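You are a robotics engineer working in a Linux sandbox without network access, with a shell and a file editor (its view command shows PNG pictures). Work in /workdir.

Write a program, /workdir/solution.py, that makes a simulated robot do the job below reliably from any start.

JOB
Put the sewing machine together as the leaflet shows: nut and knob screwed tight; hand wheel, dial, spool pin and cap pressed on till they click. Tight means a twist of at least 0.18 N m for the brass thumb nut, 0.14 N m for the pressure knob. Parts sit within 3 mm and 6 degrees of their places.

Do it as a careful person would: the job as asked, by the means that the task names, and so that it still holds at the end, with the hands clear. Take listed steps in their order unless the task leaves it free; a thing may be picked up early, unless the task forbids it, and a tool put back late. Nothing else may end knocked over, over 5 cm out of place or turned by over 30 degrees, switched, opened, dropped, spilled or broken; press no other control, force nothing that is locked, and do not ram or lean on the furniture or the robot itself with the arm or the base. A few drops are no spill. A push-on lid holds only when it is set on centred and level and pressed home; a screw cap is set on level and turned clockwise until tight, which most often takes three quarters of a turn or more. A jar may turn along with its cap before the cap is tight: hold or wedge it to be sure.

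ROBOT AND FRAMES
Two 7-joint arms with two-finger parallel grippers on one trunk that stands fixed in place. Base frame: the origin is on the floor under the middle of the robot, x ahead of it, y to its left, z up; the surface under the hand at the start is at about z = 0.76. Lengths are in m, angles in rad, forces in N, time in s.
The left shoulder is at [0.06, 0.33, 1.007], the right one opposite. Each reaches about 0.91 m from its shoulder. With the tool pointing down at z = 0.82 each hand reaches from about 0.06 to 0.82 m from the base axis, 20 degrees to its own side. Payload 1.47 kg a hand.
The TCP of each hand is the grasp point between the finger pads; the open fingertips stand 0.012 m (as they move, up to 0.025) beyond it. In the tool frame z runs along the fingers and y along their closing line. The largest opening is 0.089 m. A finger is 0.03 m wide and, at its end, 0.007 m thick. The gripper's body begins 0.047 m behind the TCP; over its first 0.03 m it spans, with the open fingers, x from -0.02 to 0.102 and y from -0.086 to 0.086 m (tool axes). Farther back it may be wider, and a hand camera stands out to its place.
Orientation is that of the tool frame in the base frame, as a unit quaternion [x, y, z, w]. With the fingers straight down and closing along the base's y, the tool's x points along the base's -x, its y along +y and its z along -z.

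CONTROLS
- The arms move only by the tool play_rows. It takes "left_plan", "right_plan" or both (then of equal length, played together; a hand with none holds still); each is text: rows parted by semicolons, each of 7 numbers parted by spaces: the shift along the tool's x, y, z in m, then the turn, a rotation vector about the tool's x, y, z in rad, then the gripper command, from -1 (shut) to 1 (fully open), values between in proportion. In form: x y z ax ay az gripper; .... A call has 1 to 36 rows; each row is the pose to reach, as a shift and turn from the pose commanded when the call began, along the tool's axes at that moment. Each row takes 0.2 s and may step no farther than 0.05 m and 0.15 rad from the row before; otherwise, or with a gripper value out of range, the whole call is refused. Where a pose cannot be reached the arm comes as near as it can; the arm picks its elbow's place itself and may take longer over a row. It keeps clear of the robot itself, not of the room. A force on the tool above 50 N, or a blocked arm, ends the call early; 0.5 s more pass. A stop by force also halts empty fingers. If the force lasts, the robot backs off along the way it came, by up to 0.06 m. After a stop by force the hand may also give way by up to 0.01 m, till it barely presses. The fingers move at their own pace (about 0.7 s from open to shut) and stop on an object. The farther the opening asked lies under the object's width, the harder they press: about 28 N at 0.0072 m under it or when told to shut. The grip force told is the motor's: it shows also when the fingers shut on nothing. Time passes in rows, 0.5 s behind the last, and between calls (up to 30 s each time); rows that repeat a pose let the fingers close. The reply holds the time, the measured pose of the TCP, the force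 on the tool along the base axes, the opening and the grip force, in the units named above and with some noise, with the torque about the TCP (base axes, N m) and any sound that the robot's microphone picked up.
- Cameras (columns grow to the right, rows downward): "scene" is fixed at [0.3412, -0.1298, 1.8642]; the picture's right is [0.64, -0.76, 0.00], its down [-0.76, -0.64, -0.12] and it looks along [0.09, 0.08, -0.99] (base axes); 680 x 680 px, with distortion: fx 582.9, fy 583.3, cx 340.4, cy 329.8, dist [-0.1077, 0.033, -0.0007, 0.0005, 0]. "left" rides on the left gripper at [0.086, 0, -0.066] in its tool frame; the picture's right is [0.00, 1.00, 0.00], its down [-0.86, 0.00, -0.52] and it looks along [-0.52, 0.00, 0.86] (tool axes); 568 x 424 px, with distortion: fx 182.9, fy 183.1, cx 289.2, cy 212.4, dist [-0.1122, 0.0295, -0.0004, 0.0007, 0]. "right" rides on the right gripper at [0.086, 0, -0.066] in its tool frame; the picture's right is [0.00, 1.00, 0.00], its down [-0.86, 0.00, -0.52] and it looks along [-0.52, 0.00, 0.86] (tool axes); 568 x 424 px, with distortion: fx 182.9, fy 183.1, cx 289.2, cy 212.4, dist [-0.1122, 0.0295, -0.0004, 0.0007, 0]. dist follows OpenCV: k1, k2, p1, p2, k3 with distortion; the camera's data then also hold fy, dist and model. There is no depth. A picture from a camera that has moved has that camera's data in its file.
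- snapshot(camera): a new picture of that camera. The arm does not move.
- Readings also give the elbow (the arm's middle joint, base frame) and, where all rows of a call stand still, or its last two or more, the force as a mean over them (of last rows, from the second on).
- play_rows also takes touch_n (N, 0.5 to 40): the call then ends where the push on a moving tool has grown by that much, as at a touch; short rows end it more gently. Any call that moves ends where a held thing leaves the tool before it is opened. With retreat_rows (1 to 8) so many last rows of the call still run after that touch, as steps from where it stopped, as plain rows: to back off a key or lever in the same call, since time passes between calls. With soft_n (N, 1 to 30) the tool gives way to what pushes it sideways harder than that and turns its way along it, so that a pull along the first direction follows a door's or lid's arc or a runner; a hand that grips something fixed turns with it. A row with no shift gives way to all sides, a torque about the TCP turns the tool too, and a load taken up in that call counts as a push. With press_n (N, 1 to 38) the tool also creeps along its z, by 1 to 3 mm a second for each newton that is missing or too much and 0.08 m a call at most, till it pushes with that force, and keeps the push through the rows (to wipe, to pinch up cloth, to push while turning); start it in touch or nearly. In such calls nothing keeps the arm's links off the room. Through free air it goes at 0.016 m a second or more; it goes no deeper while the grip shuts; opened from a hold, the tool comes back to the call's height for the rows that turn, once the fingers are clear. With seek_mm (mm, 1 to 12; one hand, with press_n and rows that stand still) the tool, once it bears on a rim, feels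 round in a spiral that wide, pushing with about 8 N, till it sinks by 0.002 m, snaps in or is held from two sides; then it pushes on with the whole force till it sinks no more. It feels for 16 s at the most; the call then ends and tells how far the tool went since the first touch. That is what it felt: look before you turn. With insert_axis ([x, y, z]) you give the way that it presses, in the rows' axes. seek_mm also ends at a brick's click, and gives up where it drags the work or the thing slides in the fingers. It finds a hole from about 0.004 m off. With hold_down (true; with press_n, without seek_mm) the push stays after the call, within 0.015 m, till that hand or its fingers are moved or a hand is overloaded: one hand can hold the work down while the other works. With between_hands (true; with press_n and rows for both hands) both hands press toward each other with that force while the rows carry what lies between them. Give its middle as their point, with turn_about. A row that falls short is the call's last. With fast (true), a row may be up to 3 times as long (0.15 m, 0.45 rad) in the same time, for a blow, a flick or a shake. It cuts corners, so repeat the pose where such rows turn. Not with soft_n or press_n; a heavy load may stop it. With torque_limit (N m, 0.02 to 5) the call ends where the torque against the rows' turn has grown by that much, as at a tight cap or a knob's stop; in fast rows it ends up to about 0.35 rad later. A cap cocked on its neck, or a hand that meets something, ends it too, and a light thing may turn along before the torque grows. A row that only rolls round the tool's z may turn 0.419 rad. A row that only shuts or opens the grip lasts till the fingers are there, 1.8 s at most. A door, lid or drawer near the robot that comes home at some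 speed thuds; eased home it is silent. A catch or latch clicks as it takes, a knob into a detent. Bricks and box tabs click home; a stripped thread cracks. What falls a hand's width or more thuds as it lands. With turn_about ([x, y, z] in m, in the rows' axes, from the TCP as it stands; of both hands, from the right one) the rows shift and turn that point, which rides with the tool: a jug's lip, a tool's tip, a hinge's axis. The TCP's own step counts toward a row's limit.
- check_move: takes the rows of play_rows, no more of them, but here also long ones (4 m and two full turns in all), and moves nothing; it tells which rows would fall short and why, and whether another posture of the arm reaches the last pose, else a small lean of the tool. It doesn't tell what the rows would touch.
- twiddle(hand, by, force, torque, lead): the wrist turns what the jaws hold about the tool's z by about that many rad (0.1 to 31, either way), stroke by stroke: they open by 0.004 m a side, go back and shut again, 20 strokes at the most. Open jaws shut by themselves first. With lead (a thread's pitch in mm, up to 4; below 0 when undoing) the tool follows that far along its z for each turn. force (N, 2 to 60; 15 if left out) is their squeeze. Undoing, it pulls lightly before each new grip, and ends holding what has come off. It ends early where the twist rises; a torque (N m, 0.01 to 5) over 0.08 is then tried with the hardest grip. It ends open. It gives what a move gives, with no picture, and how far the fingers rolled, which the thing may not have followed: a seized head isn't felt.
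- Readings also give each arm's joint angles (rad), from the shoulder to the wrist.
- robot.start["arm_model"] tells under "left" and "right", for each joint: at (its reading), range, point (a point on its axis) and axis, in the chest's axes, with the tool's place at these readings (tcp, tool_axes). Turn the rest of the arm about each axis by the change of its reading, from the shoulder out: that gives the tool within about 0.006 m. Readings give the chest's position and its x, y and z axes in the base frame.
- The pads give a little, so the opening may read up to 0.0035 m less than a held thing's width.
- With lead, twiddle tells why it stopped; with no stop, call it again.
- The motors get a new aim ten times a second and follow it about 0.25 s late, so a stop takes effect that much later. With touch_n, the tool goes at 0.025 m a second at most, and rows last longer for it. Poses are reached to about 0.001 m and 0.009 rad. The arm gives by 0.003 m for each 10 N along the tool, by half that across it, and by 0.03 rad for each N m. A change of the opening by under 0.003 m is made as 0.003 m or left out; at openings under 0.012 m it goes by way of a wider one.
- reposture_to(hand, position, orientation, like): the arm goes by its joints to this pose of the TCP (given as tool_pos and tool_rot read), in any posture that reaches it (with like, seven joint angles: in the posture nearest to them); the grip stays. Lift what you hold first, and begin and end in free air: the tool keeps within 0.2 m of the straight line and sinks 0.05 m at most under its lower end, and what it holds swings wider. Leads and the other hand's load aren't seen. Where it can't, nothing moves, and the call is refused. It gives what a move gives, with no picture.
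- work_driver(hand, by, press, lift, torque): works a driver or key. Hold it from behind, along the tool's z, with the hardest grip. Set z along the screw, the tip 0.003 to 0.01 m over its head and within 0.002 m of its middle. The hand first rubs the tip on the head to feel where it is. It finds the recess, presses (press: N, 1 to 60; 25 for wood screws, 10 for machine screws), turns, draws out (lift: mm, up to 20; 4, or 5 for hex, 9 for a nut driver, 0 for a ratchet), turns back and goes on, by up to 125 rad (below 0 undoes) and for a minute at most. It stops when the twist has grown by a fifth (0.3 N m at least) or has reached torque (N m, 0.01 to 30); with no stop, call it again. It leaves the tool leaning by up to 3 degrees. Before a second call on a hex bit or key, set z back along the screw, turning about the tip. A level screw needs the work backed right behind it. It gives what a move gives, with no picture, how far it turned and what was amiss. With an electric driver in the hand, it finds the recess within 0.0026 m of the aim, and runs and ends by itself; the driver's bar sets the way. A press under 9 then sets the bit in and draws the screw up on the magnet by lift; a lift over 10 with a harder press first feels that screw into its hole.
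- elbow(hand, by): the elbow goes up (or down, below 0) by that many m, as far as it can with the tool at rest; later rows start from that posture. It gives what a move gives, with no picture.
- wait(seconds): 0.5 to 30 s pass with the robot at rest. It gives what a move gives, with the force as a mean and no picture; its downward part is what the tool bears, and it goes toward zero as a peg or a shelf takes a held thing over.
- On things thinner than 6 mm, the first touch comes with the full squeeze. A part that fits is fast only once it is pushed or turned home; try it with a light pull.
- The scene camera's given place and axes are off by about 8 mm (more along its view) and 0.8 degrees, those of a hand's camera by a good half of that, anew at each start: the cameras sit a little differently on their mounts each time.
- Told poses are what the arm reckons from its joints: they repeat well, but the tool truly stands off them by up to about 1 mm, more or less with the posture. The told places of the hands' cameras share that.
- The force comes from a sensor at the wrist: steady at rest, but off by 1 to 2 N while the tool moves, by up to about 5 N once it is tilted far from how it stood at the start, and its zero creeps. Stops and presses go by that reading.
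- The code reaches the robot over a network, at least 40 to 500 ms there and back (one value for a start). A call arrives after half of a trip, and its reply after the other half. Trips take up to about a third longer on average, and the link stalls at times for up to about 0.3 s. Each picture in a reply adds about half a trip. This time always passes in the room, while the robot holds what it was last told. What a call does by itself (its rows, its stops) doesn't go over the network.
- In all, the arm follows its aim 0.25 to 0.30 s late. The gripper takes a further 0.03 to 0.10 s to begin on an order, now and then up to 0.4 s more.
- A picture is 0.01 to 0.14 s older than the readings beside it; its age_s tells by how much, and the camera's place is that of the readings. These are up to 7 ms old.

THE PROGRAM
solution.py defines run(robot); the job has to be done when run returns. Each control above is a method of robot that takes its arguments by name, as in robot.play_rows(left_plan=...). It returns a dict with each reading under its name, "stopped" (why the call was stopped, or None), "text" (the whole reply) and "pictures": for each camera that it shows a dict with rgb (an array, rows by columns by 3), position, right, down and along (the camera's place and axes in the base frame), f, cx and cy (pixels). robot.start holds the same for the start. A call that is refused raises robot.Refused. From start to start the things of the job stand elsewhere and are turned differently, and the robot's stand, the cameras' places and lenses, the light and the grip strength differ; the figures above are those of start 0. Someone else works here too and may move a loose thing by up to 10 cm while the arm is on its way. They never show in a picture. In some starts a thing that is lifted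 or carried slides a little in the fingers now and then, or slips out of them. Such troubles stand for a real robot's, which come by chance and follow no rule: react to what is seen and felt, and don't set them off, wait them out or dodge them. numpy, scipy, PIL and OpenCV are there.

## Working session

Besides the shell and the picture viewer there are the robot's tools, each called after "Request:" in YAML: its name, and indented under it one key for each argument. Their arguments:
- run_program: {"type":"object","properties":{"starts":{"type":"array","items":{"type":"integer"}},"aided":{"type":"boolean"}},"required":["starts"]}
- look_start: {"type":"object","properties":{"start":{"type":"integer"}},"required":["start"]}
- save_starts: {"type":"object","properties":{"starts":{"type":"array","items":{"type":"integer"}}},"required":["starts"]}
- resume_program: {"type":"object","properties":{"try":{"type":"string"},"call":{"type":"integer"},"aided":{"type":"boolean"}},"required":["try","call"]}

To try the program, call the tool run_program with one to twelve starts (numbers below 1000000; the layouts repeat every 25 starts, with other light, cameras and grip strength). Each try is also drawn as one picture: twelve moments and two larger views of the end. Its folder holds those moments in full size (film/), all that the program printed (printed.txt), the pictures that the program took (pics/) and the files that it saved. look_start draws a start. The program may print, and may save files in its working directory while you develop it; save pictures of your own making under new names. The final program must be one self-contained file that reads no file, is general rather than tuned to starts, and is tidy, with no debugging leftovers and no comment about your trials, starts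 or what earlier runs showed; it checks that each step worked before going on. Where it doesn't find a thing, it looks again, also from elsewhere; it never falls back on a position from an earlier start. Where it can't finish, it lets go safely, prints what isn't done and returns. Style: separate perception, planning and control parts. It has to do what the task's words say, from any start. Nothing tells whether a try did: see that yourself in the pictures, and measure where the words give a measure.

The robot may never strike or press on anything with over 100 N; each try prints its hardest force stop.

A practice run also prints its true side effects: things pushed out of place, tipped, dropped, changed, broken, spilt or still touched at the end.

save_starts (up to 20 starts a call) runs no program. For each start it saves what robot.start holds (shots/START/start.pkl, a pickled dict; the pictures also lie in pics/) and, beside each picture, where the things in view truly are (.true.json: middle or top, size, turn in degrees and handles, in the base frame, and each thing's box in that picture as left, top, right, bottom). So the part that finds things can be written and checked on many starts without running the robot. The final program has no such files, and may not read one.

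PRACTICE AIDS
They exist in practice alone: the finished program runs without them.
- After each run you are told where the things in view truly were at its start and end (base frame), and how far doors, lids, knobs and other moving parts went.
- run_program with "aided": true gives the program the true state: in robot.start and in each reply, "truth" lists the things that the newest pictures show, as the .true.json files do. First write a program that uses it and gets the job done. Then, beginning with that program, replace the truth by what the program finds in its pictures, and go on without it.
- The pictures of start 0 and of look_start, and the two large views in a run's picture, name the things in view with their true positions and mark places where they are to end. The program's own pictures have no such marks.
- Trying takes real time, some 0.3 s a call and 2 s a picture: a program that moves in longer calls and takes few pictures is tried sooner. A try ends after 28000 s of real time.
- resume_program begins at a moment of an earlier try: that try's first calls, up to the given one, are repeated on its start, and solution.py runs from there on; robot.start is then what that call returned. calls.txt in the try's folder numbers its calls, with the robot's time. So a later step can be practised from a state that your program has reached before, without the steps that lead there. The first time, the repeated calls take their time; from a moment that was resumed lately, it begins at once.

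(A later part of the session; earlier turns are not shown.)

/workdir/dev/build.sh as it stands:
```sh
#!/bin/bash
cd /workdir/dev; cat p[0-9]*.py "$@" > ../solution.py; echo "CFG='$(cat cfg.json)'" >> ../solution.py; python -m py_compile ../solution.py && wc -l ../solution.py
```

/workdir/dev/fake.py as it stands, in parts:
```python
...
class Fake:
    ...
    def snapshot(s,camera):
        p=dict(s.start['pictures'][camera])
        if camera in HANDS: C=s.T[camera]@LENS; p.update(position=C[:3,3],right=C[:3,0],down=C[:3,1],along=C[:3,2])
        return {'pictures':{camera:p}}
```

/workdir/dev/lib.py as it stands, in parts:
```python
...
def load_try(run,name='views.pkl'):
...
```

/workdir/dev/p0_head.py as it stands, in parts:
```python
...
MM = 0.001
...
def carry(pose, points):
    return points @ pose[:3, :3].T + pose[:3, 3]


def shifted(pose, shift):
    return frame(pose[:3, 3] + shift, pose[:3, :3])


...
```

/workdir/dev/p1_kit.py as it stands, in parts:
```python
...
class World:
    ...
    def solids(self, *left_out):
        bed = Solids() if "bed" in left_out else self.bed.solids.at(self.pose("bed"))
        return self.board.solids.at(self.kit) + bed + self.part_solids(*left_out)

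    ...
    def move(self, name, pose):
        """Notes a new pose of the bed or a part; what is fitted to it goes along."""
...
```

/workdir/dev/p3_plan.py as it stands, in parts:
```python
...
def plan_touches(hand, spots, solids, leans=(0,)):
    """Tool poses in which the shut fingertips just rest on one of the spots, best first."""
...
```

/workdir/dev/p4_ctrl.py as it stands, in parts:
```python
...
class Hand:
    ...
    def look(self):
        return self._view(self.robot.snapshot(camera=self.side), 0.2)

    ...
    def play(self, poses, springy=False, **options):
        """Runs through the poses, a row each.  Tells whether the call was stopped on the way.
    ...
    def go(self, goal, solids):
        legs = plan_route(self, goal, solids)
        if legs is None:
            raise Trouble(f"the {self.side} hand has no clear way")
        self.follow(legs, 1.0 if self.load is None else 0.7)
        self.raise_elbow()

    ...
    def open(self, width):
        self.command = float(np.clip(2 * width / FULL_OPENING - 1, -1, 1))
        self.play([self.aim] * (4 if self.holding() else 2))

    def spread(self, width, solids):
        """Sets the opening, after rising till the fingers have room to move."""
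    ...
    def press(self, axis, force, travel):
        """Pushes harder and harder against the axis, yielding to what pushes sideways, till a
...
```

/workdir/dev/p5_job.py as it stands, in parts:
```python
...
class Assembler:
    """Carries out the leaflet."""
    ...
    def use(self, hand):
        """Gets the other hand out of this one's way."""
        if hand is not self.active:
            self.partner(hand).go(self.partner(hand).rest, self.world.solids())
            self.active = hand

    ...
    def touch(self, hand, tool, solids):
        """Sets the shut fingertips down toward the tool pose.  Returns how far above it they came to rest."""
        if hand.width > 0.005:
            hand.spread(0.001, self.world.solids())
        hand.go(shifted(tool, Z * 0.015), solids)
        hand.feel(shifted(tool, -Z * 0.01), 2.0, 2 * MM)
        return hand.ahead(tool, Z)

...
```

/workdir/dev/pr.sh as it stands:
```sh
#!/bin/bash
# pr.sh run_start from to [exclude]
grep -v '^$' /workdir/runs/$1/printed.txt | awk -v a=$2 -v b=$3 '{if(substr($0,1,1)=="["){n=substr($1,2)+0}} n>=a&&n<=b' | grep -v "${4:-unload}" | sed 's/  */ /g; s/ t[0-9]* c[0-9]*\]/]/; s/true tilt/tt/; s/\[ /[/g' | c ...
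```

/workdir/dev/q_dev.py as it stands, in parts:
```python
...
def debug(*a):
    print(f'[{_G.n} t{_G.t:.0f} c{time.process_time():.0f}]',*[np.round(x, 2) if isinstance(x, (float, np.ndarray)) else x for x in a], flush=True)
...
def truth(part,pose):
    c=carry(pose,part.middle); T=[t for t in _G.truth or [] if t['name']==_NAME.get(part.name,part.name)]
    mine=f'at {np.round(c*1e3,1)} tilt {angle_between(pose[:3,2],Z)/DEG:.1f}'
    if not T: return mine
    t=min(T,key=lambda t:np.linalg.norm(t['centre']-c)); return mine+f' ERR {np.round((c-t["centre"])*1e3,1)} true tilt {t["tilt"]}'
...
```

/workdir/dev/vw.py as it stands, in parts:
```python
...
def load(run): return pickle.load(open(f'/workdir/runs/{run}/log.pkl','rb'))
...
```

```bash
cd /workdir/runs; for x in 167:10091 171:12359 173:11394 173:12598; do r=024_start${x%:*}; l=${x#*:}; n=$(head -$l $r/trace.txt | grep -a "^#" | tail -1 | cut -d' ' -f1 | tr -d '#'); echo "== $r call $n"; head -$l $r/trace.txt | grep -a "^#" | tail -1 | cut -c1-200; ../dev/pr.sh $r $((n-5)) $((n+8)) "refresh|machine machine| now " 140 | head -14; done; grep -n "def clicked" -A6 ../dev/p4_ctrl.py; for r in 024_start167 024_start171 024_start173; do awk '/^#/{n=$1} /^heard/{printf "%s %s; ", n, $2}' $r/trace.txt; echo; done
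```

```text
== 024_start167 call 603
#603 play_rows {'right_plan': '31 rows .. -0.00019 0.00004 0.06069 0.00000 -0.00000 0.00000 -1.00000', 'touch_n': 4.0}
[598] load 27.9 0.79 180.16 [-0.2 -0.1 0.2 0.9 0.5 -0. ] at [378.3 -149.2 808.9] tilt 2.5 ERR [-1.7 -0.2 -2.1] tt 3
[598] now at [378.6 -149.4 809.4] tilt 0.0 ERR [-1.4 -0.4 -1.6] tt 3
[600] load 27.9 0.48 179.08 [-0.2 -0.1 0.2 0.9 -0.2 -0. ] at [518.1 21. 1002.9] tilt 2.2 ERR [0.1 -1. -2.1] tt 4
[600] now at [518.3 21.3 1003.4] tilt 0.4 ERR [0.3 -0.7 -1.6] tt 4
[600] machine machine arm 0.72 1611.44 [-0.4 0. -0. -0. -0. 0. ]
[603] felt True 1.19 [0.1 -0.5 1.2 0.1 -0.3 -0.1] [0.4 -0.9 1.3]
[604] seated (np.float64(0.35770669224046414), np.float64(162.13530600163813), array([-0.3, -0.3, 0.2, 1.7, 3.1, -0.1]), 'at [517.2 20.8 939
[610] refresh bed 0.71 4882.95 [-0.3 -0. -0. 0. 0. 0.2] False
[610] refresh machine arm 0.76 3722.78 [0.3 0.1 -0.2 0.1 -0.1 -0. ] at [518.5 53.5 874.3] tilt 0.4 ERR [-1.5 0.5 0.3] tt 0
[610] refresh top cover 0.78 1972.28 [0. -0. -0. 0. -0. 0.] at [517.6 29.1 937.4] tilt 0.2 ERR [-0.4 0.1 0.4] tt 0
[610] examine felt pad 2 0.77 0.73 0.93 392.8 at [517. 22.5 941. ] tilt 0.0 ERR [0. 0.5 -0. ] tt 0
[610] misplacement felt pad [-0.27 1.36 1.69] 0.25
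[610] misplacement felt pad [-0.27 1.36 1.69] 0.25
[610] == checkpoint felt pad
== 024_start171 call 728
#728 play_rows {'right_plan': '9 rows .. 0.00002 -0.00002 0.01684 -0.00000 0.00000 0.00000 -1.00000', 'touch_n': 4.0}
[724] load 24.0 0.67 161.79 [-0.2 -0.1 0.1 0.2 0.2 -0. ] at [395.8 -100.1 809.6] tilt 0.7 ERR [1.8 -1.1 -2.4] tt 2
[724] now at [395.5 -99.9 809.9] tilt 0.0 ERR [1.5 -0.9 -2.1] tt 2
[726] load 24.0 0.6 166.71 [-0.1 -0.1 -0.7 0.2 -2.4 0. ] at [471.1 68.1 1008.9] tilt 2.9 ERR [-0.9 -1.9 -2.1] tt 2
[726] now at [471.2 68.1 1008.5] tilt 0.7 ERR [-0.8 -1.9 -2.5] tt 2
[726] machine machine arm 0.71 1791.69 [-0.1 -0. -0. -0. -0. -0. ]
[728] felt True 5.83 [0.2 -0.1 5.8 0. 0.2 0.1] [0.1 0.7 -0.1]
[729] felt True 1.44 [0.6 -0.2 1.4 0. 0.2 0.1] [0.4 0.3 0.5]
[730] seated (np.float64(0.6104851081342673), np.float64(164.1517887975226), array([-0.6, -0.4, 0.7, 0.7, 2.3, 0.2]), 'at [470.2 67.4 988.1]
[730] press 0.0 0.0 [0. 0. 0. 0. 0. 0.] [0. 0. 0.] pop
[731] press 1.44 -0.08 [0.2 -0.2 0.1 -0.2 0. -0.1] [-0.02 -0.22 1.44] pop
[732] press 3.48 0.12 [0.3 -0.2 -0.1 -0. -0. -0.1] [-0.13 -0.51 3.49] pop
[733] press 4.66 0.21 [0.5 -0.2 -0.2 -0. -0. -0.1] [-0.17 -0.73 4.67] pop
[734] press 5.93 0.32 [0.6 -0.4 -0.3 0.1 -0.3 -0.6] [-0.54 -0.64 5.94] pop
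[735] press 6.01 0.51 [0.5 0.1 -0.5 0.1 -0.3 -0.6] [-0.58 -0.71 6.02] pop
== 024_start173 call 680
#680 play_rows {'right_plan': '22 rows .. -0.00585 -0.00021 0.04301 0.00000 -0.00000 0.00000 -1.00000', 'touch_n': 4.0}
[678] peck [-1.6 0. 0. ] [0.6 -0.1 43.9 -0.4 0.3 -0.2] [-0.4 -0.1 1. ]
[680] felt True 0.55 [-2.1 -0. 0.7 -0.4 0.3 -0.2] [0.4 0. 1.8]
[681] seated (np.float64(0.6102423951609508), np.float64(190.85861317158168), array([-1.7, -0.5, -0.5, 0.8, -1.8, -0.5]), 'at [570.3 -33.8 9
[687] elbow 0.04 [-0.11 0.39 0.64 1.52 -0.24 1.32 -2.18] [-0.1 0.1 -0. -0. -0. -0. ] None 2087.8
[688] refresh bed 0.64 5159.85 [-0.2 0.1 -0. -0. -0. -0.1] False
[688] refresh machine arm 0.72 3682.15 [0.4 0.1 0. 0. -0.2 0. ] at [572.1 -0.6 874.6] tilt 0.5 ERR [-0.9 -0.6 0.6] tt 0
[688] refresh top cover 0.69 1911.66 [-0.1 -0. -0. -0. -0. -0. ] at [570.9 -24.7 937.8] tilt 3.3 ERR [-0.1 0.3 0.8] tt 0
[688] examine cotton reel 2 0.74 0.71 0.86 655.6 at [569. -32.2 962.1] tilt 0.0 ERR [0. -0.2 0.1] tt 0
[688] misplacement cotton reel [-2.93 0.6 0.47] 3.31
== 024_start173 call 744
#744 play_rows {'right_plan': '24 rows .. -0.00579 -0.00015 0.04698 0.00000 0.00000 0.00000 -1.00000', 'touch_n': 4.0}
[742] peck [-2.51 1.45 0. ] [0. 0.8 47.3 -0.3 0.1 0.1] [-0.7 -0.7 0.8]
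[744] felt True 0.53 [-1.9 1. 0.7 -0.4 -0.1 0.1] [1. -2.2 1.9]
[745] seated (np.float64(0.6284485211435693), np.float64(215.75353683685475), array([-2.6, 0.8, -1.1, 1.8, -0.3, -0.3]), 'at [569.5 -32.8 96
[751] refresh bed 0.65 4838.76 [-0.1 0.1 -0. 0. -0. -0. ] False
[751] refresh machine arm 0.73 3415.18 [-0.1 0.1 -0.2 0. 0. 0. ] at [572. -0.7 874.4] tilt 0.5 ERR [-1. -0.7 0.4] tt 0
[751] refresh top cover 0.73 1869.4 [-0. -0.1 -0. -0. -0. -0. ] at [570.9 -24.8 937.6] tilt 3.4 ERR [-0.1 0.2 0.6] tt 0
238:    def clicked(self):
239-        """Whether a catch was heard to take, and not to let go since."""
240-        return max(self.sounds.rfind("snap"), self.sounds.rfind("click")) > self.sounds.rfind("pop")
241-
242-    def press(self, axis, force, travel):
243-        """Pushes harder and harder against the axis, yielding to what pushes sideways, till a
244-        click is heard, or the force or the travel is reached; then takes the push off.  Tells
#431 snap; #485 snap; #538 snap; #603 pop; #671 snap; 
#501 snap; #551 snap; #605 snap; #728 pop; #736 snap; 
#420 snap; #474 snap; #530 snap; #680 pop; #682 snap; #744 pop; #850 snap,; 
```

```bash
cd /workdir/dev; sed -n 40,241p p4_ctrl.py; cd ../runs; for r in 02[01]_start* 019_start* 018_start*; do echo -n "$r "; awk '/^#/{n=$1} /^heard/{printf "%s %s %s; ", n, $2, $3}' $r/trace.txt; echo; done 2>/dev/null; grep -a "^heard" 024_start173/trace.txt; grep -a "checkpoint" 024_start174/printed.txt | tr '\n' ' '
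```

```text
        shoulder = self.kinematics.shoulder
        self.rest = frame(shoulder + [0.27, 0.25 * shoulder[1], 0.13], pointing_down(-np.sign(shoulder[1]) * math.pi / 2))
        self.foot = Shape().cylinder((*shoulder[:2] / MM, 0), 80, (600, 1080)).solids
        self.berth = (Shape().box((-90, 140), (-115, 115), (-350, 60)).solids.at(self.rest)
                      + Shape().cylinder((*shoulder[:2] / MM, 0), 130, (600, 1300)).solids)
        self.neighbour = Solids()

    @property
    def pose(self):
        return self.camera.base @ self.told

    def update(self, reply):
        """Takes in the readings of a reply."""
        side = self.side
        self.told = frame(reply[side + "_tool_pos"] + self.offset,
                          Rotation.from_quat(reply[side + "_tool_rot"]).as_matrix())
        self.joints = np.array(reply[side + "_joint angles"])
        self.width = max(reply[side + "_grip_width"], 0.0)
        self.force = np.array(reply.get(side + "_mean force", reply[side + "_force"]))
        self.sounds += str(reply.get("heard") or "")
        self.reply = reply
        return reply

    def _order(self, control, **arguments):
        try:
            return self.update(control(**arguments))
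        except self.robot.Refused as refusal:
            raise Trouble(f"the robot refused a move: {refusal}") from refusal

    def _view(self, reply, trust):
        """A picture also tells the tool's pose, more finely than the readings do."""
        view = View(reply["pictures"][self.side], self.camera, gripper_solids(round(self.width / MM)))
        told = view.told @ inverse(LENS)
        self.offset = self.offset + trust * (told[:3, 3] - self.told[:3, 3])
        self.told = told
        return view

    def look(self):
        return self._view(self.robot.snapshot(camera=self.side), 0.2)

    def body(self):
        """The hand and the arm as they stand, as solids."""
        shape = Shape()
        for x, y, z, _ in gripper_boxes(round(self.width / MM)):
            shape.box(x, y, z)
        links, joints = Shape(), self.kinematics.forward(self.joints[None])[1][0, [1, 3, 5, 6]] / MM
        for a, b in zip(joints, joints[1:]):
            links.cylinder(a, 55, (-40, np.linalg.norm(b - a) + 20), b - a)
        return shape.solids.at(self.pose) + links.solids

    def lost_load(self):
        return self.load is not None and self.width < self.held_width - 3 * MM

    def can_reach(self, poses, solids):
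        joints, strain = self.kinematics.solve(np.array(poses))
        return (np.isfinite(strain).all() and self.kinematics.forearm_room(joints, solids + self.neighbour) > 0
                and all(room(self.neighbour + self.foot, pose, FULL_OPENING) > 0.015 for pose in poses)
                and self.kinematics.has_headroom(poses[0], self.neighbour))

    def play(self, poses, springy=False, **options):
        """Runs through the poses, a row each.  Tells whether the call was stopped on the way.
        springy: the tool bears on something, and is meant to lag behind its aim."""
        poses = list(poses)
        while poses:
            rows = [difference(inverse(self.aim) @ pose, np.eye(4)) for pose in poses[:36]]
            rows = rows[:next((i for i, row in enumerate(rows) if np.linalg.norm(row[3:]) > 1.9), 36)]
            plan = ";".join(" ".join(f"{value:.5f}" for value in (*row, self.command)) for row in rows)
            reply = self._order(self.robot.play_rows, **{self.side + "_plan": plan}, **options)
            self.aim, poses = poses[len(rows) - 1], poses[len(rows):]
            if self.lost_load():
                self.aim = self.pose
                raise Mishap("it slipped out of the fingers")
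            lag = difference(self.aim, self.pose)
            astray = max(np.linalg.norm(lag[:3]) / (2.5 * MM), np.linalg.norm(lag[3:]) / (1.5 * DEG))
            if reply["stopped"] or astray > 1 and not springy or "press_n" in options:
                missed, self.aim = self.aim, self.pose
                if reply["stopped"] or poses and astray > 6:
                    return True
                poses = poses and line_between(self.aim, missed) + poses
        return False

    def follow(self, legs, pace=1.0):
        """Moves along the legs of a route, gently at the ends of each."""
        rows, last = [], self.aim
        for leg in legs:
            dense = [pose for a, b in zip([last] + leg, leg) for pose in line_between(a, b, 0.003)]
            steps = np.array([difference(b, a) for a, b in zip([last] + dense, dense)])
            times = np.cumsum(np.maximum(np.linalg.norm(steps[:, :3], axis=1) / 0.04,
                                         np.linalg.norm(steps[:, 3:], axis=1) / 0.108)) / pace
            ease = [mark for mark in (0.3,) if mark < times[-1] / 2]
            count = math.ceil(times[-1] - sum(ease))
            marks = np.r_[ease, np.linspace(sum(ease), times[-1], count + 1)[1:]]
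            marks = np.r_[marks[:-1], [times[-1] - 0.12] * int(times[-1] > 0.5), times[-1]]
            rows += [dense[i] for i in np.minimum(np.searchsorted(times, marks), len(dense) - 1)]
            last = leg[-1]
        stopped = self.play(rows + [last])
        if not stopped and 4 * MM < np.linalg.norm(self.pose[:3, 3] - last[:3, 3]) < 0.03:
            debug("short landing", mmdeg(difference(self.pose, last)), self.force)
            stopped = self.play(line_between(self.aim, last) + [last], touch_n=10)
        if stopped or np.linalg.norm(self.pose[:3, 3] - last[:3, 3]) > 4 * MM:
            raise Trouble(f"the {self.side} hand did not get where it was sent")
        if len(rows) > 1:
            self.aim = between(self.aim, self.pose, 0.8 if len(rows) > 6 else 0.4)

    def go(self, goal, solids):
        legs = plan_route(self, goal, solids)
        if legs is None:
            raise Trouble(f"the {self.side} hand has no clear way")
        self.follow(legs, 1.0 if self.load is None else 0.7)
        self.raise_elbow()

    def raise_elbow(self):
        """The elbow sags as the tool is turned; this brings it back up."""
        natural = self.kinematics.solve(self.pose[None])[0][0]
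        best, now = self.kinematics.forward(np.array([natural, self.joints]))[1][:, 3]
        if np.linalg.norm(best - now) > 0.1 and best[2] > now[2] + 0.01:
            self._order(self.robot.elbow, hand=self.side, by=float(best[2] - now[2]))
            debug("elbow", best[2] - now[2], self.joints, mmdeg(difference(self.pose, self.aim)), self.reply["stopped"], self.reply["t"])
            self.aim = self.pose

    def move(self, goal, pace=0.5):
        """A short, straight move in free air."""
        self.follow([[goal]], pace)

    def trim(self, goal):
        """Makes a short move, and then up for what the tool has missed of it."""
        self.move(goal, 0.3)
        miss = (goal - self.pose)[:3, 3]
        if np.linalg.norm(miss) > 0.5 * MM:
            self.play([shifted(self.aim, miss)] * 2)

    def feel(self, goal, touch=3.0, step=4 * MM, **options):
        """Moves straight toward the goal till something is touched.  Tells whether it was."""
        return self.play(line_between(self.aim, goal, step), touch_n=touch, **options)

    def open(self, width):
        self.command = float(np.clip(2 * width / FULL_OPENING - 1, -1, 1))
        self.play([self.aim] * (4 if self.holding() else 2))

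    def spread(self, width, solids):
        """Sets the opening, after rising till the fingers have room to move."""
        for rise in np.arange(0, 0.12, 0.01):
            pose = shifted(self.aim, Z * rise)
            if all(room(solids, pose, opening) > 0.008 for opening in np.linspace(self.width, width, 3)):
                break
        if rise:
            self.move(pose, 1.0)
        self.open(width)

    def holding(self):
        return self.reply[self.side + "_grasp_force"] > 3

    def shut(self):
        self.command = -1.0
        self.play([self.aim] * 3)

    def ahead(self, home, axis):
        """How far the tool still has to go against the axis to be home."""
        return (self.pose - home)[:3, 3] @ axis

    def advance(self, home, axis, short):
        """Feels toward home till it is that near or gets no farther.  Returns the way left."""
        while True:
            before = self.ahead(home, axis)
            self.feel(shifted(self.aim, -axis * (max(before, 0) + 4 * MM)), 4.0, 2 * MM)
            left = self.ahead(home, axis)
            debug("felt", bool(self.reply["stopped"]), left / MM, mmdeg(difference(self.pose, home)), self.force)
            if left < short or before - left < MM:
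                return left

    def enter(self, home, axis, mouth, touch):
        """Feels, with no more than that touch, whether the part goes past the mouth of its seat,
        which lies that far before home."""
        for _ in range(2):
            if not self.feel(shifted(self.aim, axis * (mouth - 5 * MM - self.ahead(home, axis))), touch, 1.2 * MM):
                return True
            debug("enter", mmdeg(difference(self.pose, home)), self.force)
        return False

    def peck(self, home, axis, stuck, offsets, touch):
        """Taps down beside the line on which the part got stuck that far before home, at one
        offset after another, till it goes in.  Tells whether it did."""
        for offset in offsets:
            self.play([shifted(self.aim, axis * (stuck + 3 * MM - self.ahead(home, axis)))] * 2)
            self.trim(shifted(home, axis * (stuck + 3 * MM) + offset))
            self.feel(shifted(self.aim, -axis * 8 * MM), touch, 1.2 * MM)
            debug("peck", offset / MM, mmdeg(difference(self.pose, home)), self.force)
            if self.ahead(home, axis) < stuck - MM:
                self.feel(shifted(self.aim, -axis * 4 * MM), touch, 1.2 * MM)
                if self.ahead(home, axis) < stuck - 2.5 * MM:
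                    return True
        return False

    def seek(self, axis, width):
        """Feels round in a spiral for the way in, against the axis."""
        way = (-axis @ self.aim[:3, :3]).round(4).tolist()
        self.play([self.aim] * 12, press_n=8, insert_axis=way, seek_mm=width / MM)

    def clicked(self):
        """Whether a catch was heard to take, and not to let go since."""
        return max(self.sounds.rfind("snap"), self.sounds.rfind("click")) > self.sounds.rfind("pop")

020_start76 #407 snap ; #453 snap ; #498 snap ; 
020_start77 
020_start79 
020_start80 #153 thud ; #193 thud ; #606 snap ; #770 snap ; 
020_start82 #345 thud ; #552 snap ; #596 snap ; #644 snap ; #772 snap ; 
020_start91 #489 snap ; #538 snap ; #585 snap ; #732 snap ; 
020_start93 #258 thud ; #425 snap ; #478 snap ; #525 snap ; #578 thud ; #698 snap ; 
020_start95 #512 thud ; #589 snap ; #640 snap ; #692 snap ; #852 snap ; 
021_start103 #492 snap ; #735 snap ; #784 snap ; #911 snap ; 
021_start106 #300 thud ; #538 snap ; #633 snap ; #690 snap ; #816 snap ; 
021_start108 
021_start109 #418 snap ; 
021_start110 #446 snap ; #493 snap ; #543 snap ; #685 snap ; 
021_start111 #443 snap ; 
021_start112 #427 snap ; #481 snap ; #535 snap ; #662 snap ; 
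021_start113 #466 snap ; #527 thud, thud; 
019_start29 
019_start50 #443 snap ; #489 snap ; #603 snap ; #690 pop ; #728 snap, snap; #730 pop ; 
019_start51 
019_start64 #425 snap ; #474 snap ; #532 snap ; #597 pop ; #598 snap ; #695 snap ; 
019_start69 #466 snap ; #514 snap ; #561 snap ; #647 pop ; #712 thud ; 
018_start29 #358 snap ; #383 pop ; #393 snap ; #431 snap ; #433 pop ; #439 thud ; #440 thud ; 
heard: snap
heard: snap
heard: snap
heard: pop
heard: snap
heard: pop
heard: snap, snap
[58 t130 c80] == checkpoint prepared [92 t243 c93] == checkpoint bobbin case [124 t324 c113] == checkpoint feed dog [151 t376 c120] == checkpoint lower bobbin [178 t429 c133] == checkpoint needle plate [232 t536 c145] == checkpoint machine arm [261 t597 c153] == checkpoint top cover [305 t870 c161] == checkpoint brass thumb nut [369 t1153 c176] == checkpoint pressure knob [401 t1228 c187] == checkpoint needle bar [445 t1310 c200] == checkpoint spool pin [501 t1420 c218] == checkpoint tension dial [561 t1558 c237] == checkpoint hand wheel [589 t1621 c247] == checkpoint winder bobbin [625 t1710 c258] == checkpoint felt pad [651 t1769 c271] == checkpoint cotton reel [689 t1844 c280] == checkpoint spool cap 
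```

```bash
cd /workdir/runs; grep -a "===== top cover" -A45 024_start173/printed.txt | grep -av "machine machine\| now \|refresh bed" | cut -c1-160 | head -40; grep -n "def tidy_pose" -A12 ../dev/p*.py
```

```text
[217 t620 c239] ===== top cover
[221 t628 c240] examine top cover 2 0.77 0.79 0.99 1317.62 at [430.    1.5 791.6] tilt 0.4 ERR [-0.  -0.5  1.6] true tilt 0
[221 t628 c240] misplacement top cover [-137.01   26.23 -146.18] 1.47
[221 t628 c240] misplacement top cover [-137.01   26.23 -146.18] 1.47
[221 t628 c243] plan left True False 0.87 [ 0.   60.   26.65] [ -0.  -0. -90.]
[226 t647 c244] hover 0.8 515.68 [ 0.2  0.4 -0.1  0.  -0.  -0.1] at [430.3   1.9 791.5] tilt 0.4 ERR [ 0.3 -0.1  1.5] true tilt 0
[230 t656 c244] shut 37.9 38.2 [ 0.5  -0.17  0.  ] [-0.4 -0.1  0.1  0.   0.  -0.1] 27.9
[231 t656 c244] gripped 0.73 433.14 [-0.5  0.2  0.  -0.1 -0.4 -0.1] at [429.3   2.2 791.4] tilt 0.1 ERR [0.3 0.2 0.4] true tilt 0
[233 t659 c244] load 37.9 0.73 433.12 [-0.  -0.1  0.1 -0.  -0.1  0. ] at [429.9   1.8 820.6] tilt 0.1 ERR [-0.1  0.8  0.6] true tilt 0
[235 t664 c245] load 37.9 0.68 424.26 [-0.2  0.1 -0.1 -0.6 -0.3  0.1] at [566.3 -24.5 973.3] tilt 1.6 ERR [ 0.3 -0.5  0.3] true tilt 1
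[238 t673 c245] felt True -0.25 [-0.3 -0.  -0.3 -0.1 -0.2 -0. ] [ 0.7 -0.4  0. ]
[239 t673 c245] seated (np.float64(0.6722250637688946), np.float64(422.9776967067448), array([-0.4, -0.2, -0.2,  0. , -1.3, -0.2]), 'at [566.5 -24.9 937.6] tilt
[246 t687 c246] refresh machine arm 0.76 957.73 [-0.3 -0.1 -0.  -0.3  0.2  0. ] at [567.9  -1.6 873.6] tilt 1.3 ERR [-0.1 -0.6 -0.4] true tilt 1
[246 t687 c247] examine top cover 2 0.76 0.77 1.0 1144.06 at [567.3 -25.2 937.2] tilt 3.3 ERR [ 1.3 -0.2  0.2] true tilt 1
[246 t687 c247] misplacement top cover [ 0.01 -0.84 -0.17] 3.75
[246 t687 c247] misplacement top cover [ 0.01 -0.84 -0.17] 3.75
[246 t687 c247] == checkpoint top cover
[246 t687 c247] ===== brass thumb nut
[253 t709 c248] examine brass thumb nut 2 0.72 0.67 0.87 463.86 at [ 502.5 -167.5  776.2] tilt 0.0 ERR [ 0.5 -0.5  0.2] true tilt 0
[253 t709 c248] misplacement brass thumb nut [ -64.8   -82.29 -165.43] 3.27
[253 t709 c248] misplacement brass thumb nut [ -64.8   -82.29 -165.43] 3.27
[253 t709 c250] plan right True False 0.63 [-0.01  0.   29.21] [0. 0. 0.]
[256 t716 c250] hover 0.72 171.58 [-0.4 -0.1 -0.   0.   0.  -0. ] at [ 502.1 -167.6  776.1] tilt 0.0 ERR [ 0.1 -0.6  0.1] true tilt 0
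[260 t724 c250] shut 25.6 27.0 [-0.52 -0.7   0.8 ] [-0.4  0.4  0.1 -0.1 -0.1  0.2] 28.3
[261 t724 c251] gripped 0.61 111.82 [ 0.2 -0.1 -0.  -0.   0.   0. ] at [ 501.9 -167.7  776.1] tilt 0.0 ERR [-0.1 -0.7  0.1] true tilt 1
[263 t728 c251] load 25.6 0.73 188.67 [-0.  -0.   0.1 -0.   1.3 -0. ] at [ 502.3 -168.   810.8] tilt 0.3 ERR [ 0.3 -0.  -0.2] true tilt 1
[265 t733 c252] load 25.6 0.74 188.79 [-0.1 -0.   0.1 -0.   1.  -0. ] at [569.1 -84.5 967.3] tilt 3.5 ERR [ 0.1 -0.5  0.3] true tilt 4
[268 t740 c252] felt True 7.45 [ 0.4 -0.6  7.4 -0.2  0.1 -0.4] [-0.8 -0.7  0.5]
[269 t740 c252] seated (np.float64(0.7411283106339323), np.float64(190.42529409019176), array([ 0.4, -1. ,  6.4, -1.5, -3.6, -0. ]), 'at [567.2 -86.  948. ] til
[270 t770 c252] twiddle 9.01 [  -0.3    0.1   -0.3   -9.4   -2.6 -155. ] None 
[272 t810 c252] twiddle 18.01 [  -0.5   -0.7   -2.1   -8.2   -1.7 -131.2] None 
[274 t850 c252] twiddle 27.02 [  -0.3   -0.2   -4.4   -6.1   -2.1 -106.8] None 
[276 t890 c252] twiddle 36.02 [  0.3  -0.1  -6.   -5.1  -1.6 -82.8] None 
[278 t916 c252] twiddle 38.5 [ -0.5  -0.4  -7.1  -3.9  -1.1 -68.5] the twist at the wrist rose to the torque asked for 
[280 t928 c252] twiddle 38.52 [ -0.4  -0.1  -7.2  -4.2  -1.6 -70.1] the twist at the wrist rose to the torque asked for 
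[286 t938 c253] refresh machine arm 0.74 2062.83 [-1.1  0.9 -0.1  0.8  0.5 -0. ] at [567.2  -1.5 874.6] tilt 0.5 ERR [-1.8 -0.5  0.6] true tilt 0
[286 t938 c253] refresh top cover 0.74 1138.51 [ 0.1 -0.  -0.  -0.  -0.   0. ] at [567.1 -26.  937.9] tilt 3.7 ERR [ 1.1 -0.   0.9] true tilt 0
[286 t938 c254] examine brass thumb nut 2 0.74 0.65 0.97 467.24 at [567.2 -85.2 941.3] tilt 0.0 ERR [ 0.2 -0.2  0.3] true tilt 0
../dev/p3_plan.py:366:def tidy_pose(part, pose):
../dev/p3_plan.py-367-    """The same pose; for a round part, spun so that its y is level and its better end is up."""
../dev/p3_plan.py-368-    if part.flips and pose[2, 2] < -0.01:
../dev/p3_plan.py-369-        pose = pose @ part.flip
../dev/p3_plan.py-370-    if not part.round:
../dev/p3_plan.py-371-        return pose
../dev/p3_plan.py-372-    axis = pose[:3, 2]
../dev/p3_plan.py-373-    level = unit(np.cross(Z, axis)) if abs(axis[2]) < 0.998 else unit(Y - axis[1] * axis)
../dev/p3_plan.py-374-    return frame(pose[:3, 3], np.c_[np.cross(level, axis), level, axis])
../dev/p3_plan.py-375-
../dev/p3_plan.py-376-
../dev/p3_plan.py-377-def lift_of(world, part):
../dev/p3_plan.py-378-    """The straight stroke that frees a part: out of its seat or rack if it is in one, else up."""
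```

```bash
cd /workdir/dev; cat > q_exp.py <<'EOF'
def _exp(self,part):
    w=self.world; pin=w.parts['spool pin']; hand=self.hands[1]; self.use(hand)
    top=carry(pin.pose,Z*56.5*MM); S=w.solids()
    tool=plan_touches(hand,[top],w.solids('spool pin'))[0]; debug('tool',tool[:3,0],tool[:3,2])
    hand.spread(.001,S)
    for down,sgn in ((8,1),(8,-1),(30,1)):
        d=tool[:3,0]*sgn
        hand.go(shifted(tool,Z*.03-d*.022),S); hand.move(shifted(tool,-Z*down*MM-d*.022)); hand.play([hand.aim]*3); f0=hand.force; hand.sounds=''
        hand.move(shifted(tool,-Z*down*MM-d*.018)); p0=hand.aim
        for i in range(45):
            hand.play([shifted(p0,d*.25*MM*i)]*3,True); f=hand.force-f0
            if abs(f@d)>.6 or hand.sounds: debug('push',down,i*.25,(hand.pose-p0)[:3,3]@d/MM,f,hand.sounds)
            if 'pop' in hand.sounds or abs(f@d)>14: break
        hand.move(shifted(hand.aim,-d*.008)); debug('back',hand.sounds); hand.look(); debug(truth(pin,pin.pose))
        hand.move(shifted(hand.aim,Z*.045)); hand.sounds=''
        debug('height',self.touch(hand,tool,w.solids('spool pin'))/MM,hand.sounds); hand.press(Z,20,.008); hand.move(shifted(hand.aim,Z*.03)); hand.look(); debug(truth(pin,pin.pose))
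    raise RuntimeError('end')
Assembler.install=_exp
EOF
echo '{"until":null,"state":"024_start174/state_589.pkl"}' > cfg.json; ./build.sh q_dev.py q_exp.py
```

```text
2814 ../solution.py
```

Request:
resume_program:
  try: "024_start174"
  call: 589
  aided: true

```text
start 174: the program ran to its end; ended at 1815 s after 136 calls; force stops 0; side effects: none; picture: runs/025_start174/film.png
truly, at the start (base frame, m): feed dog middle [0.585, 0.256, 0.777], turned 165.0 degrees; bobbin case middle [0.674, 0.347, 0.77], turned -56.0 degrees; pink bobbin middle [0.534, 0.266, 0.775], turned 54.0 degrees; pink bobbin middle [0.358, 0.119, 0.766], turned 69.0 degrees; needle plate middle [0.655, 0.195, 0.785], turned -90.0 degrees; machine arm middle [0.688, -0.001, 0.834], turned -90.0 degrees; top cover middle [0.43, 0.002, 0.79], turned -90.0 degrees; needle bar middle [0.665, 0.28, 0.836], turned -90.0 degrees; felt pad middle [0.43, -0.2, 0.779], turned -90.0 degrees; pink cotton reel middle [0.557, -0.297, 0.789], turned 63.0 degrees; brass thumb nut middle [0.433, -0.144, 0.776], turned 66.0 degrees; pressure knob middle [0.371, 0.286, 0.768], turned -78.0 degrees; hand wheel middle [0.666, -0.218, 0.805], turned -180.0 degrees; tension dial middle [0.425, 0.2, 0.783], turned -90.0 degrees; spool pin middle [0.665, -0.285, 0.805], turned -90.0 degrees; spool cap middle [0.375, -0.195, 0.771], turned 10.0 degrees
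truly, at the end (base frame, m): pink bobbin middle [0.569, 0.018, 0.943], turned -54.0 degrees; needle plate middle [0.548, 0.091, 0.813], turned -91.0 degrees; machine arm middle [0.57, 0.005, 0.874], turned -92.0 degrees; top cover middle [0.568, -0.019, 0.937], turned -92.0 degrees; needle bar middle [0.558, 0.092, 0.884], turned -92.0 degrees; felt pad middle [0.43, -0.2, 0.779], turned -90.0 degrees; pink cotton reel middle [0.558, -0.297, 0.789], turned 63.0 degrees; brass thumb nut middle [0.566, -0.079, 0.941], turned -141.0 degrees; pressure knob middle [0.588, 0.091, 0.938], turned -155.0 degrees; hand wheel middle [0.565, -0.105, 0.899], turned 178.0 degrees; tension dial middle [0.542, 0.027, 0.904], turned -92.0 degrees; spool pin middle [0.568, -0.027, 0.959], turned -135.0 degrees; spool cap middle [0.374, -0.195, 0.771], turned 8.0 degrees
```

```bash
cd /workdir/runs; grep -av "^ *$" 025_start174/printed.txt | grep -av " press \|unload" | cut -c1-130 | head -90; grep -a " press " 025_start174/printed.txt | grep -a snap | head -5 | cut -c1-150
```

```text
[589 t0 c1] ===== felt pad
[591 t1627 c2] tool [ 1. -0.  0.] [ 0.  0. -1.]
[603 t1647 c2] push 8 1.5 0.95 [-2.19  0.16  0.21] 
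[604 t1648 c2] push 8 1.75 0.95 [-2.35  0.24  0.28] 
[605 t1650 c2] push 8 2.0 1.05 [-2.32  0.26  0.26] 
[606 t1651 c2] push 8 2.25 1.05 [-2.31  0.29  0.22] 
[607 t1652 c2] push 8 2.5 1.05 [-2.29  0.36  0.17] 
[608 t1654 c2] push 8 2.75 2.65 [-0.3   0.19  0.  ] pop
[609 t1655 c2] back popsnap
[610 t1655 c2] at [567.4 -27.8 957.7] tilt 0.4 ERR [ 0.4 -0.8 -0.3] true tilt 0
[613 t1661 c2] height 0.23 
[636 t1691 c2] at [567.4 -27.8 957.7] tilt 0.4 ERR [ 0.4 -0.8 -0.3] true tilt 0
[650 t1711 c2] push 8 2.25 1.0 [ 1.07 -0.47  0.19] 
[651 t1712 c2] push 8 2.5 1.4 [ 2.37  0.29 -0.02] 
[652 t1713 c2] push 8 2.75 1.4 [ 2.63  0.57 -0.06] 
[653 t1715 c2] push 8 3.0 1.4 [ 2.6   0.58 -0.06] 
[654 t1716 c2] push 8 3.25 1.4 [ 2.55  0.56 -0.1 ] 
[655 t1717 c2] push 8 3.5 3.1 [ 0.5   0.12 -0.06] pop
[656 t1718 c2] back popsnap
[657 t1718 c2] at [567.4 -27.8 957.7] tilt 0.4 ERR [ 0.4 -0.8 -0.3] true tilt 0
[660 t1725 c2] height 0.31 
[683 t1755 c3] at [567.4 -27.8 957.7] tilt 0.4 ERR [ 0.4 -0.8 -0.3] true tilt 0
[688 t1762 c3] push 30 0.0 -0.05 [-1.14 -0.44  0.11] 
[690 t1765 c3] push 30 0.5 0.15 [-2.32 -0.96  0.31] 
[691 t1766 c3] push 30 0.75 0.15 [-2.49 -1.03  0.26] 
[692 t1768 c3] push 30 1.0 0.25 [-2.49 -1.04  0.19] 
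[693 t1769 c3] push 30 1.25 0.35 [-3.41 -0.85  0.42] 
[694 t1770 c3] push 30 1.5 0.35 [-3.54 -0.84  0.49] 
[695 t1772 c3] push 30 1.75 0.45 [-3.48 -0.8   0.45] 
[696 t1773 c3] push 30 2.0 0.45 [-3.41 -0.74  0.4 ] 
[697 t1774 c3] push 30 2.25 0.45 [-3.32 -0.7   0.37] 
[698 t1776 c3] push 30 2.5 0.55 [-3.63 -0.77  0.48] 
[699 t1777 c3] push 30 2.75 0.55 [-3.56 -0.73  0.46] 
[700 t1778 c3] push 30 3.0 2.65 [-0.82 -0.05  0.15] pop
[701 t1780 c3] back pop
[702 t1780 c3] at [567.4 -27.8 957.7] tilt 0.4 ERR [-0.6 -0.8 -2.3] true tilt 0
[705 t1786 c3] height 1.68 
[723 t1809 c3] at [567.4 -27.8 957.7] tilt 0.4 ERR [-0.6 -0.8 -1.3] true tilt 0
Traceback (most recent call last):
  File "solution.py", line 2786, in run
    try: a.install(part); save(part.name)
         ~~~~~~~~~^^^^^^
  File "solution.py", line 2812, in _exp
    raise RuntimeError('end')
RuntimeError: end
[724 t1811 c3] == checkpoint recovered
[717 t1802 c3] press 12.94 1.6 [ 0.6  0.7 -1.6  0.3 -0.7  0. ] [-0.7  -0.31 12.94] snap
```

```bash
cd /workdir/runs; ../dev/pr.sh 024_start171 735 745 "refresh" 130 | head -12; sed -n '/^#728 /,/^#731 /p' 024_start171/trace.txt | grep -av "left_\|chest\|elbow\|joint" | cut -c1-160; head -c 600 024_start171/calls.txt; grep -a "^73[0-1]\|^#73[01]" 024_start171/calls.txt | cut -c1-200; cd ../dev; cat > q_exp.py <<'EOF'
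def run(robot):
    print(sorted(robot.start.keys()), robot.start.get('heard'))
    r=robot.snapshot(camera='right'); print(sorted(r.keys()), r['text'][:300])
    r=robot.wait(seconds=1); print(r.get('heard'))
EOF
./build.sh q_exp.py
```

```text
[735] press 6.01 0.51 [0.5 0.1 -0.5 0.1 -0.3 -0.6] [-0.58 -0.71 6.02] pop
[736] press 7.17 1.42 [-0.2 -0.3 -1.4 0.1 -0.3 -0.4] [-0.67 -1.06 7.19] popsnap
[737] unload [0.2 -0.2 2.6 0.1 -0.3 -0.4] [-0.02 -0.32 4.9 ] popsnap
[738] unload [0.3 -0.5 1.1 -0. -0.3 -0.5] [0.55 -0.01 2.45] popsnap
#728 play_rows {'right_plan': '9 rows .. 0.00002 -0.00002 0.01684 -0.00000 0.00000 0.00000 -1.00000', 'touch_n': 4.0}
t: 1839.5
right_tool_pos: [0.4717, 0.069, 1.0151]
right_tool_rot: [0.93, 0.367, -0.007, 0.002]
right_force: [0.1, 0.7, -0.1]
right_torque: [-0.11, 0.04, -0.01]
right_grip_width: 0.024
right_grasp_force: 27.6
heard: pop
stopped in row 7 (right hand): the force on the tool changed by as much as was asked; the commanded pose now lies on the row's line, as far along as the tool go
#729 play_rows {'right_plan': '5 rows .. 0.00002 0.00000 0.00983 0.00000 0.00000 0.00000 -1.00000', 'touch_n': 4.0}
t: 1841.0
right_tool_pos: [0.4721, 0.0689, 1.0107]
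right_tool_rot: [0.93, 0.367, -0.007, 0.002]
right_force: [0.4, 0.3, 0.5]
right_torque: [-0.06, 0.1, -0.01]
right_grip_width: 0.024
right_grasp_force: 27.4
stopped in row 4 (right hand): the force on the tool changed by as much as was asked; the commanded pose now lies on the row's line, as far along as the tool go
#730 snapshot {'camera': 'right'}

#731 play_rows {'right_plan': '3 rows .. 0.00000 0.00000 0.00100 0.00000 0.00000 0.00000 -1.00000'}
1 7.6 s play_rows
2 11.6 s play_rows
3 14.7 s play_rows
4 17.5 s play_rows
5 17.6 s snapshot
6 19.8 s play_rows
7 19.9 s snapshot
8 23.8 s play_rows
9 23.9 s snapshot
10 27.0 s play_rows
11 27.1 s snapshot
12 32.8 s play_rows
13 32.9 s snapshot
14 37.2 s play_rows
15 37.3 s snapshot
16 42.3 s play_rows
17 47.0 s play_rows
18 49.8 s play_rows
19 51.4 s play_rows
20 53.7 s play_rows
21 57.1 s play_rows
22 57.2 s snapshot
23 59.9 s play_rows
24 61.1 s elbow
25 61.3 s snapshot
26 65.0 s play_rows
27 65.1 s snapshot
28 67.8 s play_rows
29 68.1 s snapshot
30 74.3 s play_rows
31 75.5 s elbow
32 78.7 730 1841.0 s snapshot
731 1842.4 s play_rows
2715 ../solution.py
```

Request:
resume_program:
  try: "024_start171"
  call: 729
  aided: true

```text
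start 171: the program ran to its end; ended at 1843 s after 2 calls; force stops 0; side effects: sm cap is still touched; picture: runs/026_start171/film.png
truly, at the start (base frame, m): feed dog middle [0.639, 0.424, 0.772], turned -18.0 degrees; bobbin case middle [0.393, 0.3, 0.773], turned -90.0 degrees; pink bobbin middle [0.552, 0.448, 0.771], turned -55.0 degrees; pink bobbin middle [0.287, 0.252, 0.775], turned -85.0 degrees; needle plate middle [0.555, 0.295, 0.785], turned -90.0 degrees; machine arm middle [0.589, 0.099, 0.834], turned -90.0 degrees; top cover middle [0.33, 0.102, 0.79], turned -90.0 degrees; needle bar middle [0.565, 0.38, 0.836], turned -90.0 degrees; felt pad middle [0.33, -0.1, 0.779], turned -90.0 degrees; pink cotton reel middle [0.321, -0.191, 0.789], turned -25.0 degrees; brass thumb nut middle [0.27, 0.002, 0.767], turned -153.0 degrees; pressure knob middle [0.267, 0.322, 0.768], turned -28.0 degrees; hand wheel middle [0.566, -0.118, 0.805], turned -180.0 degrees; tension dial middle [0.325, 0.3, 0.783], turned -90.0 degrees; spool pin middle [0.565, -0.185, 0.805], turned -90.0 degrees; spool cap middle [0.393, -0.1, 0.775], turned -90.0 degrees
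truly, at the end (base frame, m): bobbin case middle [0.431, 0.186, 0.791], turned -45.0 degrees; pink bobbin middle [0.431, 0.187, 0.796], turned 123.0 degrees; pink bobbin middle [0.471, 0.114, 0.943], turned 79.0 degrees; needle plate middle [0.449, 0.186, 0.813], turned -90.0 degrees; machine arm middle [0.472, 0.1, 0.874], turned -92.0 degrees; top cover middle [0.47, 0.075, 0.937], turned -92.0 degrees; needle bar middle [0.46, 0.186, 0.884], turned -47.0 degrees; felt pad middle [0.47, 0.069, 0.94], turned -18.0 degrees; pink cotton reel middle [0.471, 0.069, 0.962], turned 3.0 degrees; brass thumb nut middle [0.468, 0.016, 0.941], turned 107.0 degrees; pressure knob middle [0.489, 0.186, 0.938], turned -46.0 degrees; hand wheel middle [0.468, -0.011, 0.899], turned 179.0 degrees; tension dial middle [0.444, 0.122, 0.904], turned -92.0 degrees; spool pin middle [0.471, 0.069, 0.959], turned 133.0 degrees; spool cap middle [0.472, 0.069, 0.991], turned 162.0 degrees; machine bed middle [0.457, 0.101, 0.859], turned -90.0 degrees
['arm_model', 'chest axes', 'chest position', 'left_elbow', 'left_force', 'left_grasp_force', 'left_grip_width', 'left_joint angles', 'left_tool_pos', 'left_tool_rot', 'left_torque', 'pictures', "right joints allow a turn about the tool's z of", 'right_elbow', 'right_force', 'right_grasp_force', 'right_grip_width', 'right_joint angles', 'right_tool_pos', 'right_tool_rot', 'right_torque', 'stopped', 'stopped in row 4 (right hand)', 't', 'text', 'truth'] None
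['pictures', 'stopped', 'taken', 'text', 'truth'] taken
None
```

```bash
cd /workdir/dev; export OMP_NUM_THREADS=1; cat > /tmp/t59.py <<'EOF'
exec(open('/workdir/dev/lib.py').read())
import re
for run in sys.argv[1:]:
    a,V=load_try(run); txt=open(f'/workdir/runs/{run}/printed.txt',errors='ignore').read()
    cps=[(int(n),k) for n,k in re.findall(r'\[(\d+) .*== checkpoint (.*)',txt)]
    out=[]; last={}; names=set()
    for n,k in cps:
        for m,v in sorted(V.items()):
            if m<=n:
                for t in v.truth: last[t['name']]=t; names.add(t['name'])
        if k in('machine arm','top cover','brass thumb nut','pressure knob','spool pin','tension dial','hand wheel','spool cap'):
            b=last.get('machine bed'); A=last['machine arm']; c=last['top cover']; P=last['needle plate']
            out.append(f"{k.split()[-1]}: {round((A['centre'][0]-P['centre'][0])*1e3)-20} y{A['yaw']:.0f}/{c['yaw']:.0f}/{P['yaw']:.0f}")
    print(run[-3:],' | '.join(out))
print(last.get('machine bed'))
EOF
python /tmp/t59.py 024_start165 024_start167 024_start171 024_start172 024_start173 024_start174 024_start164 024_start168; ls ../start0/pics; python - <<'EOF'
import json,glob
for f in glob.glob('/workdir/shots/0/pics/*scene*true.json')+glob.glob('/workdir/start0/pics/*true*'):
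    d=json.load(open(f)); print(f, str(d)[:900])
EOF
```

```text
165 arm: 2 y-89/95/-90 | cover: 2 y-89/-89/-90 | nut: 3 y-89/-89/-90 | knob: 2 y-89/-89/-90 | pin: 2 y-89/-89/-90 | dial: 5 y-90/-90/-90 | wheel: 4 y-91/-91/-90 | cap: 4 y-91/-91/-90
167 arm: 0 y-90/-90/-90 | cover: 0 y-90/-91/-90 | nut: 0 y-90/-91/-90 | knob: 0 y-90/-91/-90 | pin: 1 y-90/-91/-90 | dial: 3 y-91/-92/-90 | wheel: 2 y-92/-92/-90 | cap: 2 y-92/-92/-90
171 arm: 2 y-90/-90/-90 | cover: 2 y-90/-91/-90 | nut: 2 y-90/-91/-90 | knob: 2 y-90/-91/-90 | pin: 2 y-90/-91/-90 | dial: 3 y-91/-92/-90 | wheel: 3 y-92/-92/-90 | cap: 3 y-92/-92/-90
172 arm: 1 y-90/96/-90 | cover: 1 y-90/-90/-90 | nut: 1 y-90/-90/-90 | knob: 1 y-90/-90/-90 | pin: 1 y-90/-90/-90 | dial: 3 y-91/-91/-90 | wheel: 3 y-91/-91/-91 | cap: 3 y-91/-91/-91
173 arm: 0 y-90/-90/-90 | cover: 0 y-90/-90/-90 | nut: 1 y-90/-90/-90 | knob: 1 y-90/-90/-90 | pin: 1 y-90/-90/-90 | dial: 3 y-91/-92/-90 | wheel: 2 y-92/-92/-91 | cap: 2 y-92/-92/-91
174 arm: 0 y-91/-90/-91 | cover: 0 y-91/-91/-91 | nut: 0 y-91/-91/-91 | knob: 0 y-91/-91/-91 | pin: 0 y-91/-91/-91 | dial: 3 y-92/-92/-90 | wheel: 2 y-92/-92/-91 | cap: 2 y-92/-92/-91
164 arm: 2 y-90/-78/-90 | cover: 2 y-90/-90/-90 | nut: 1 y-90/-90/-90 | knob: 1 y-90/-90/-90 | pin: 1 y-90/-90/-90 | dial: 2 y-91/-91/-90 | wheel: 2 y-91/-91/-90 | cap: 2 y-91/-91/-90
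168 arm: 2 y-90/-93/-91 | cover: 2 y-90/-91/-91 | nut: 2 y-90/-91/-91 | knob: 2 y-90/-91/-91 | pin: 2 y-90/-91/-91 | dial: 3 y-91/-92/-91 | wheel: 3 y-92/-92/-91 | cap: 3 y-92/-92/-91
None
000_left.json
000_left.png
000_right.json
000_right.png
000_scene.json
000_scene.png
/workdir/shots/0/pics/000_scene.true.json {'time_s': 0.0, 'things': [{'name': 'feed dog', 'centre': [0.276, 0.234, 0.773], 'size': [0.028, 0.02, 0.015], 'yaw': -146.0, 'tilt': 22, 'foot_top_z': [0.76, 0.787], 'box': [161, 293, 174, 310]}, {'name': 'bobbin case', 'centre': [0.615, 0.299, 0.77], 'size': [0.032, 0.032, 0.009], 'yaw': -33.0, 'tilt': 23, 'foot_top_z': [0.757, 0.783], 'box': [252, 144, 268, 160]}, {'name': 'pink bobbin', 'centre': [0.262, 0.17, 0.766], 'size': [0.02, 0.019, 0.012], 'yaw': 49.0, 'tilt': 0, 'foot_top_z': [0.76, 0.772], 'box': [182, 324, 194, 335]}, {'name': 'pink bobbin', 'centre': [0.303, 0.09, 0.775], 'size': [0.02, 0.019, 0.012], 'yaw': 74.0, 'tilt': 0, 'foot_top_z': [0.769, 0.781], 'box': [227, 334, 239, 346]}, {'name': 'needle plate', 'centre': [0.555, 0.145, 0.785], 'size': [0.059, 0.092, 0.017], 'yaw': -90.0, 'tilt': 0, 'foot_top_z': [0.777, 0.794], 'box': [315, 205, 325, 215]}, {'name': 'machine
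```

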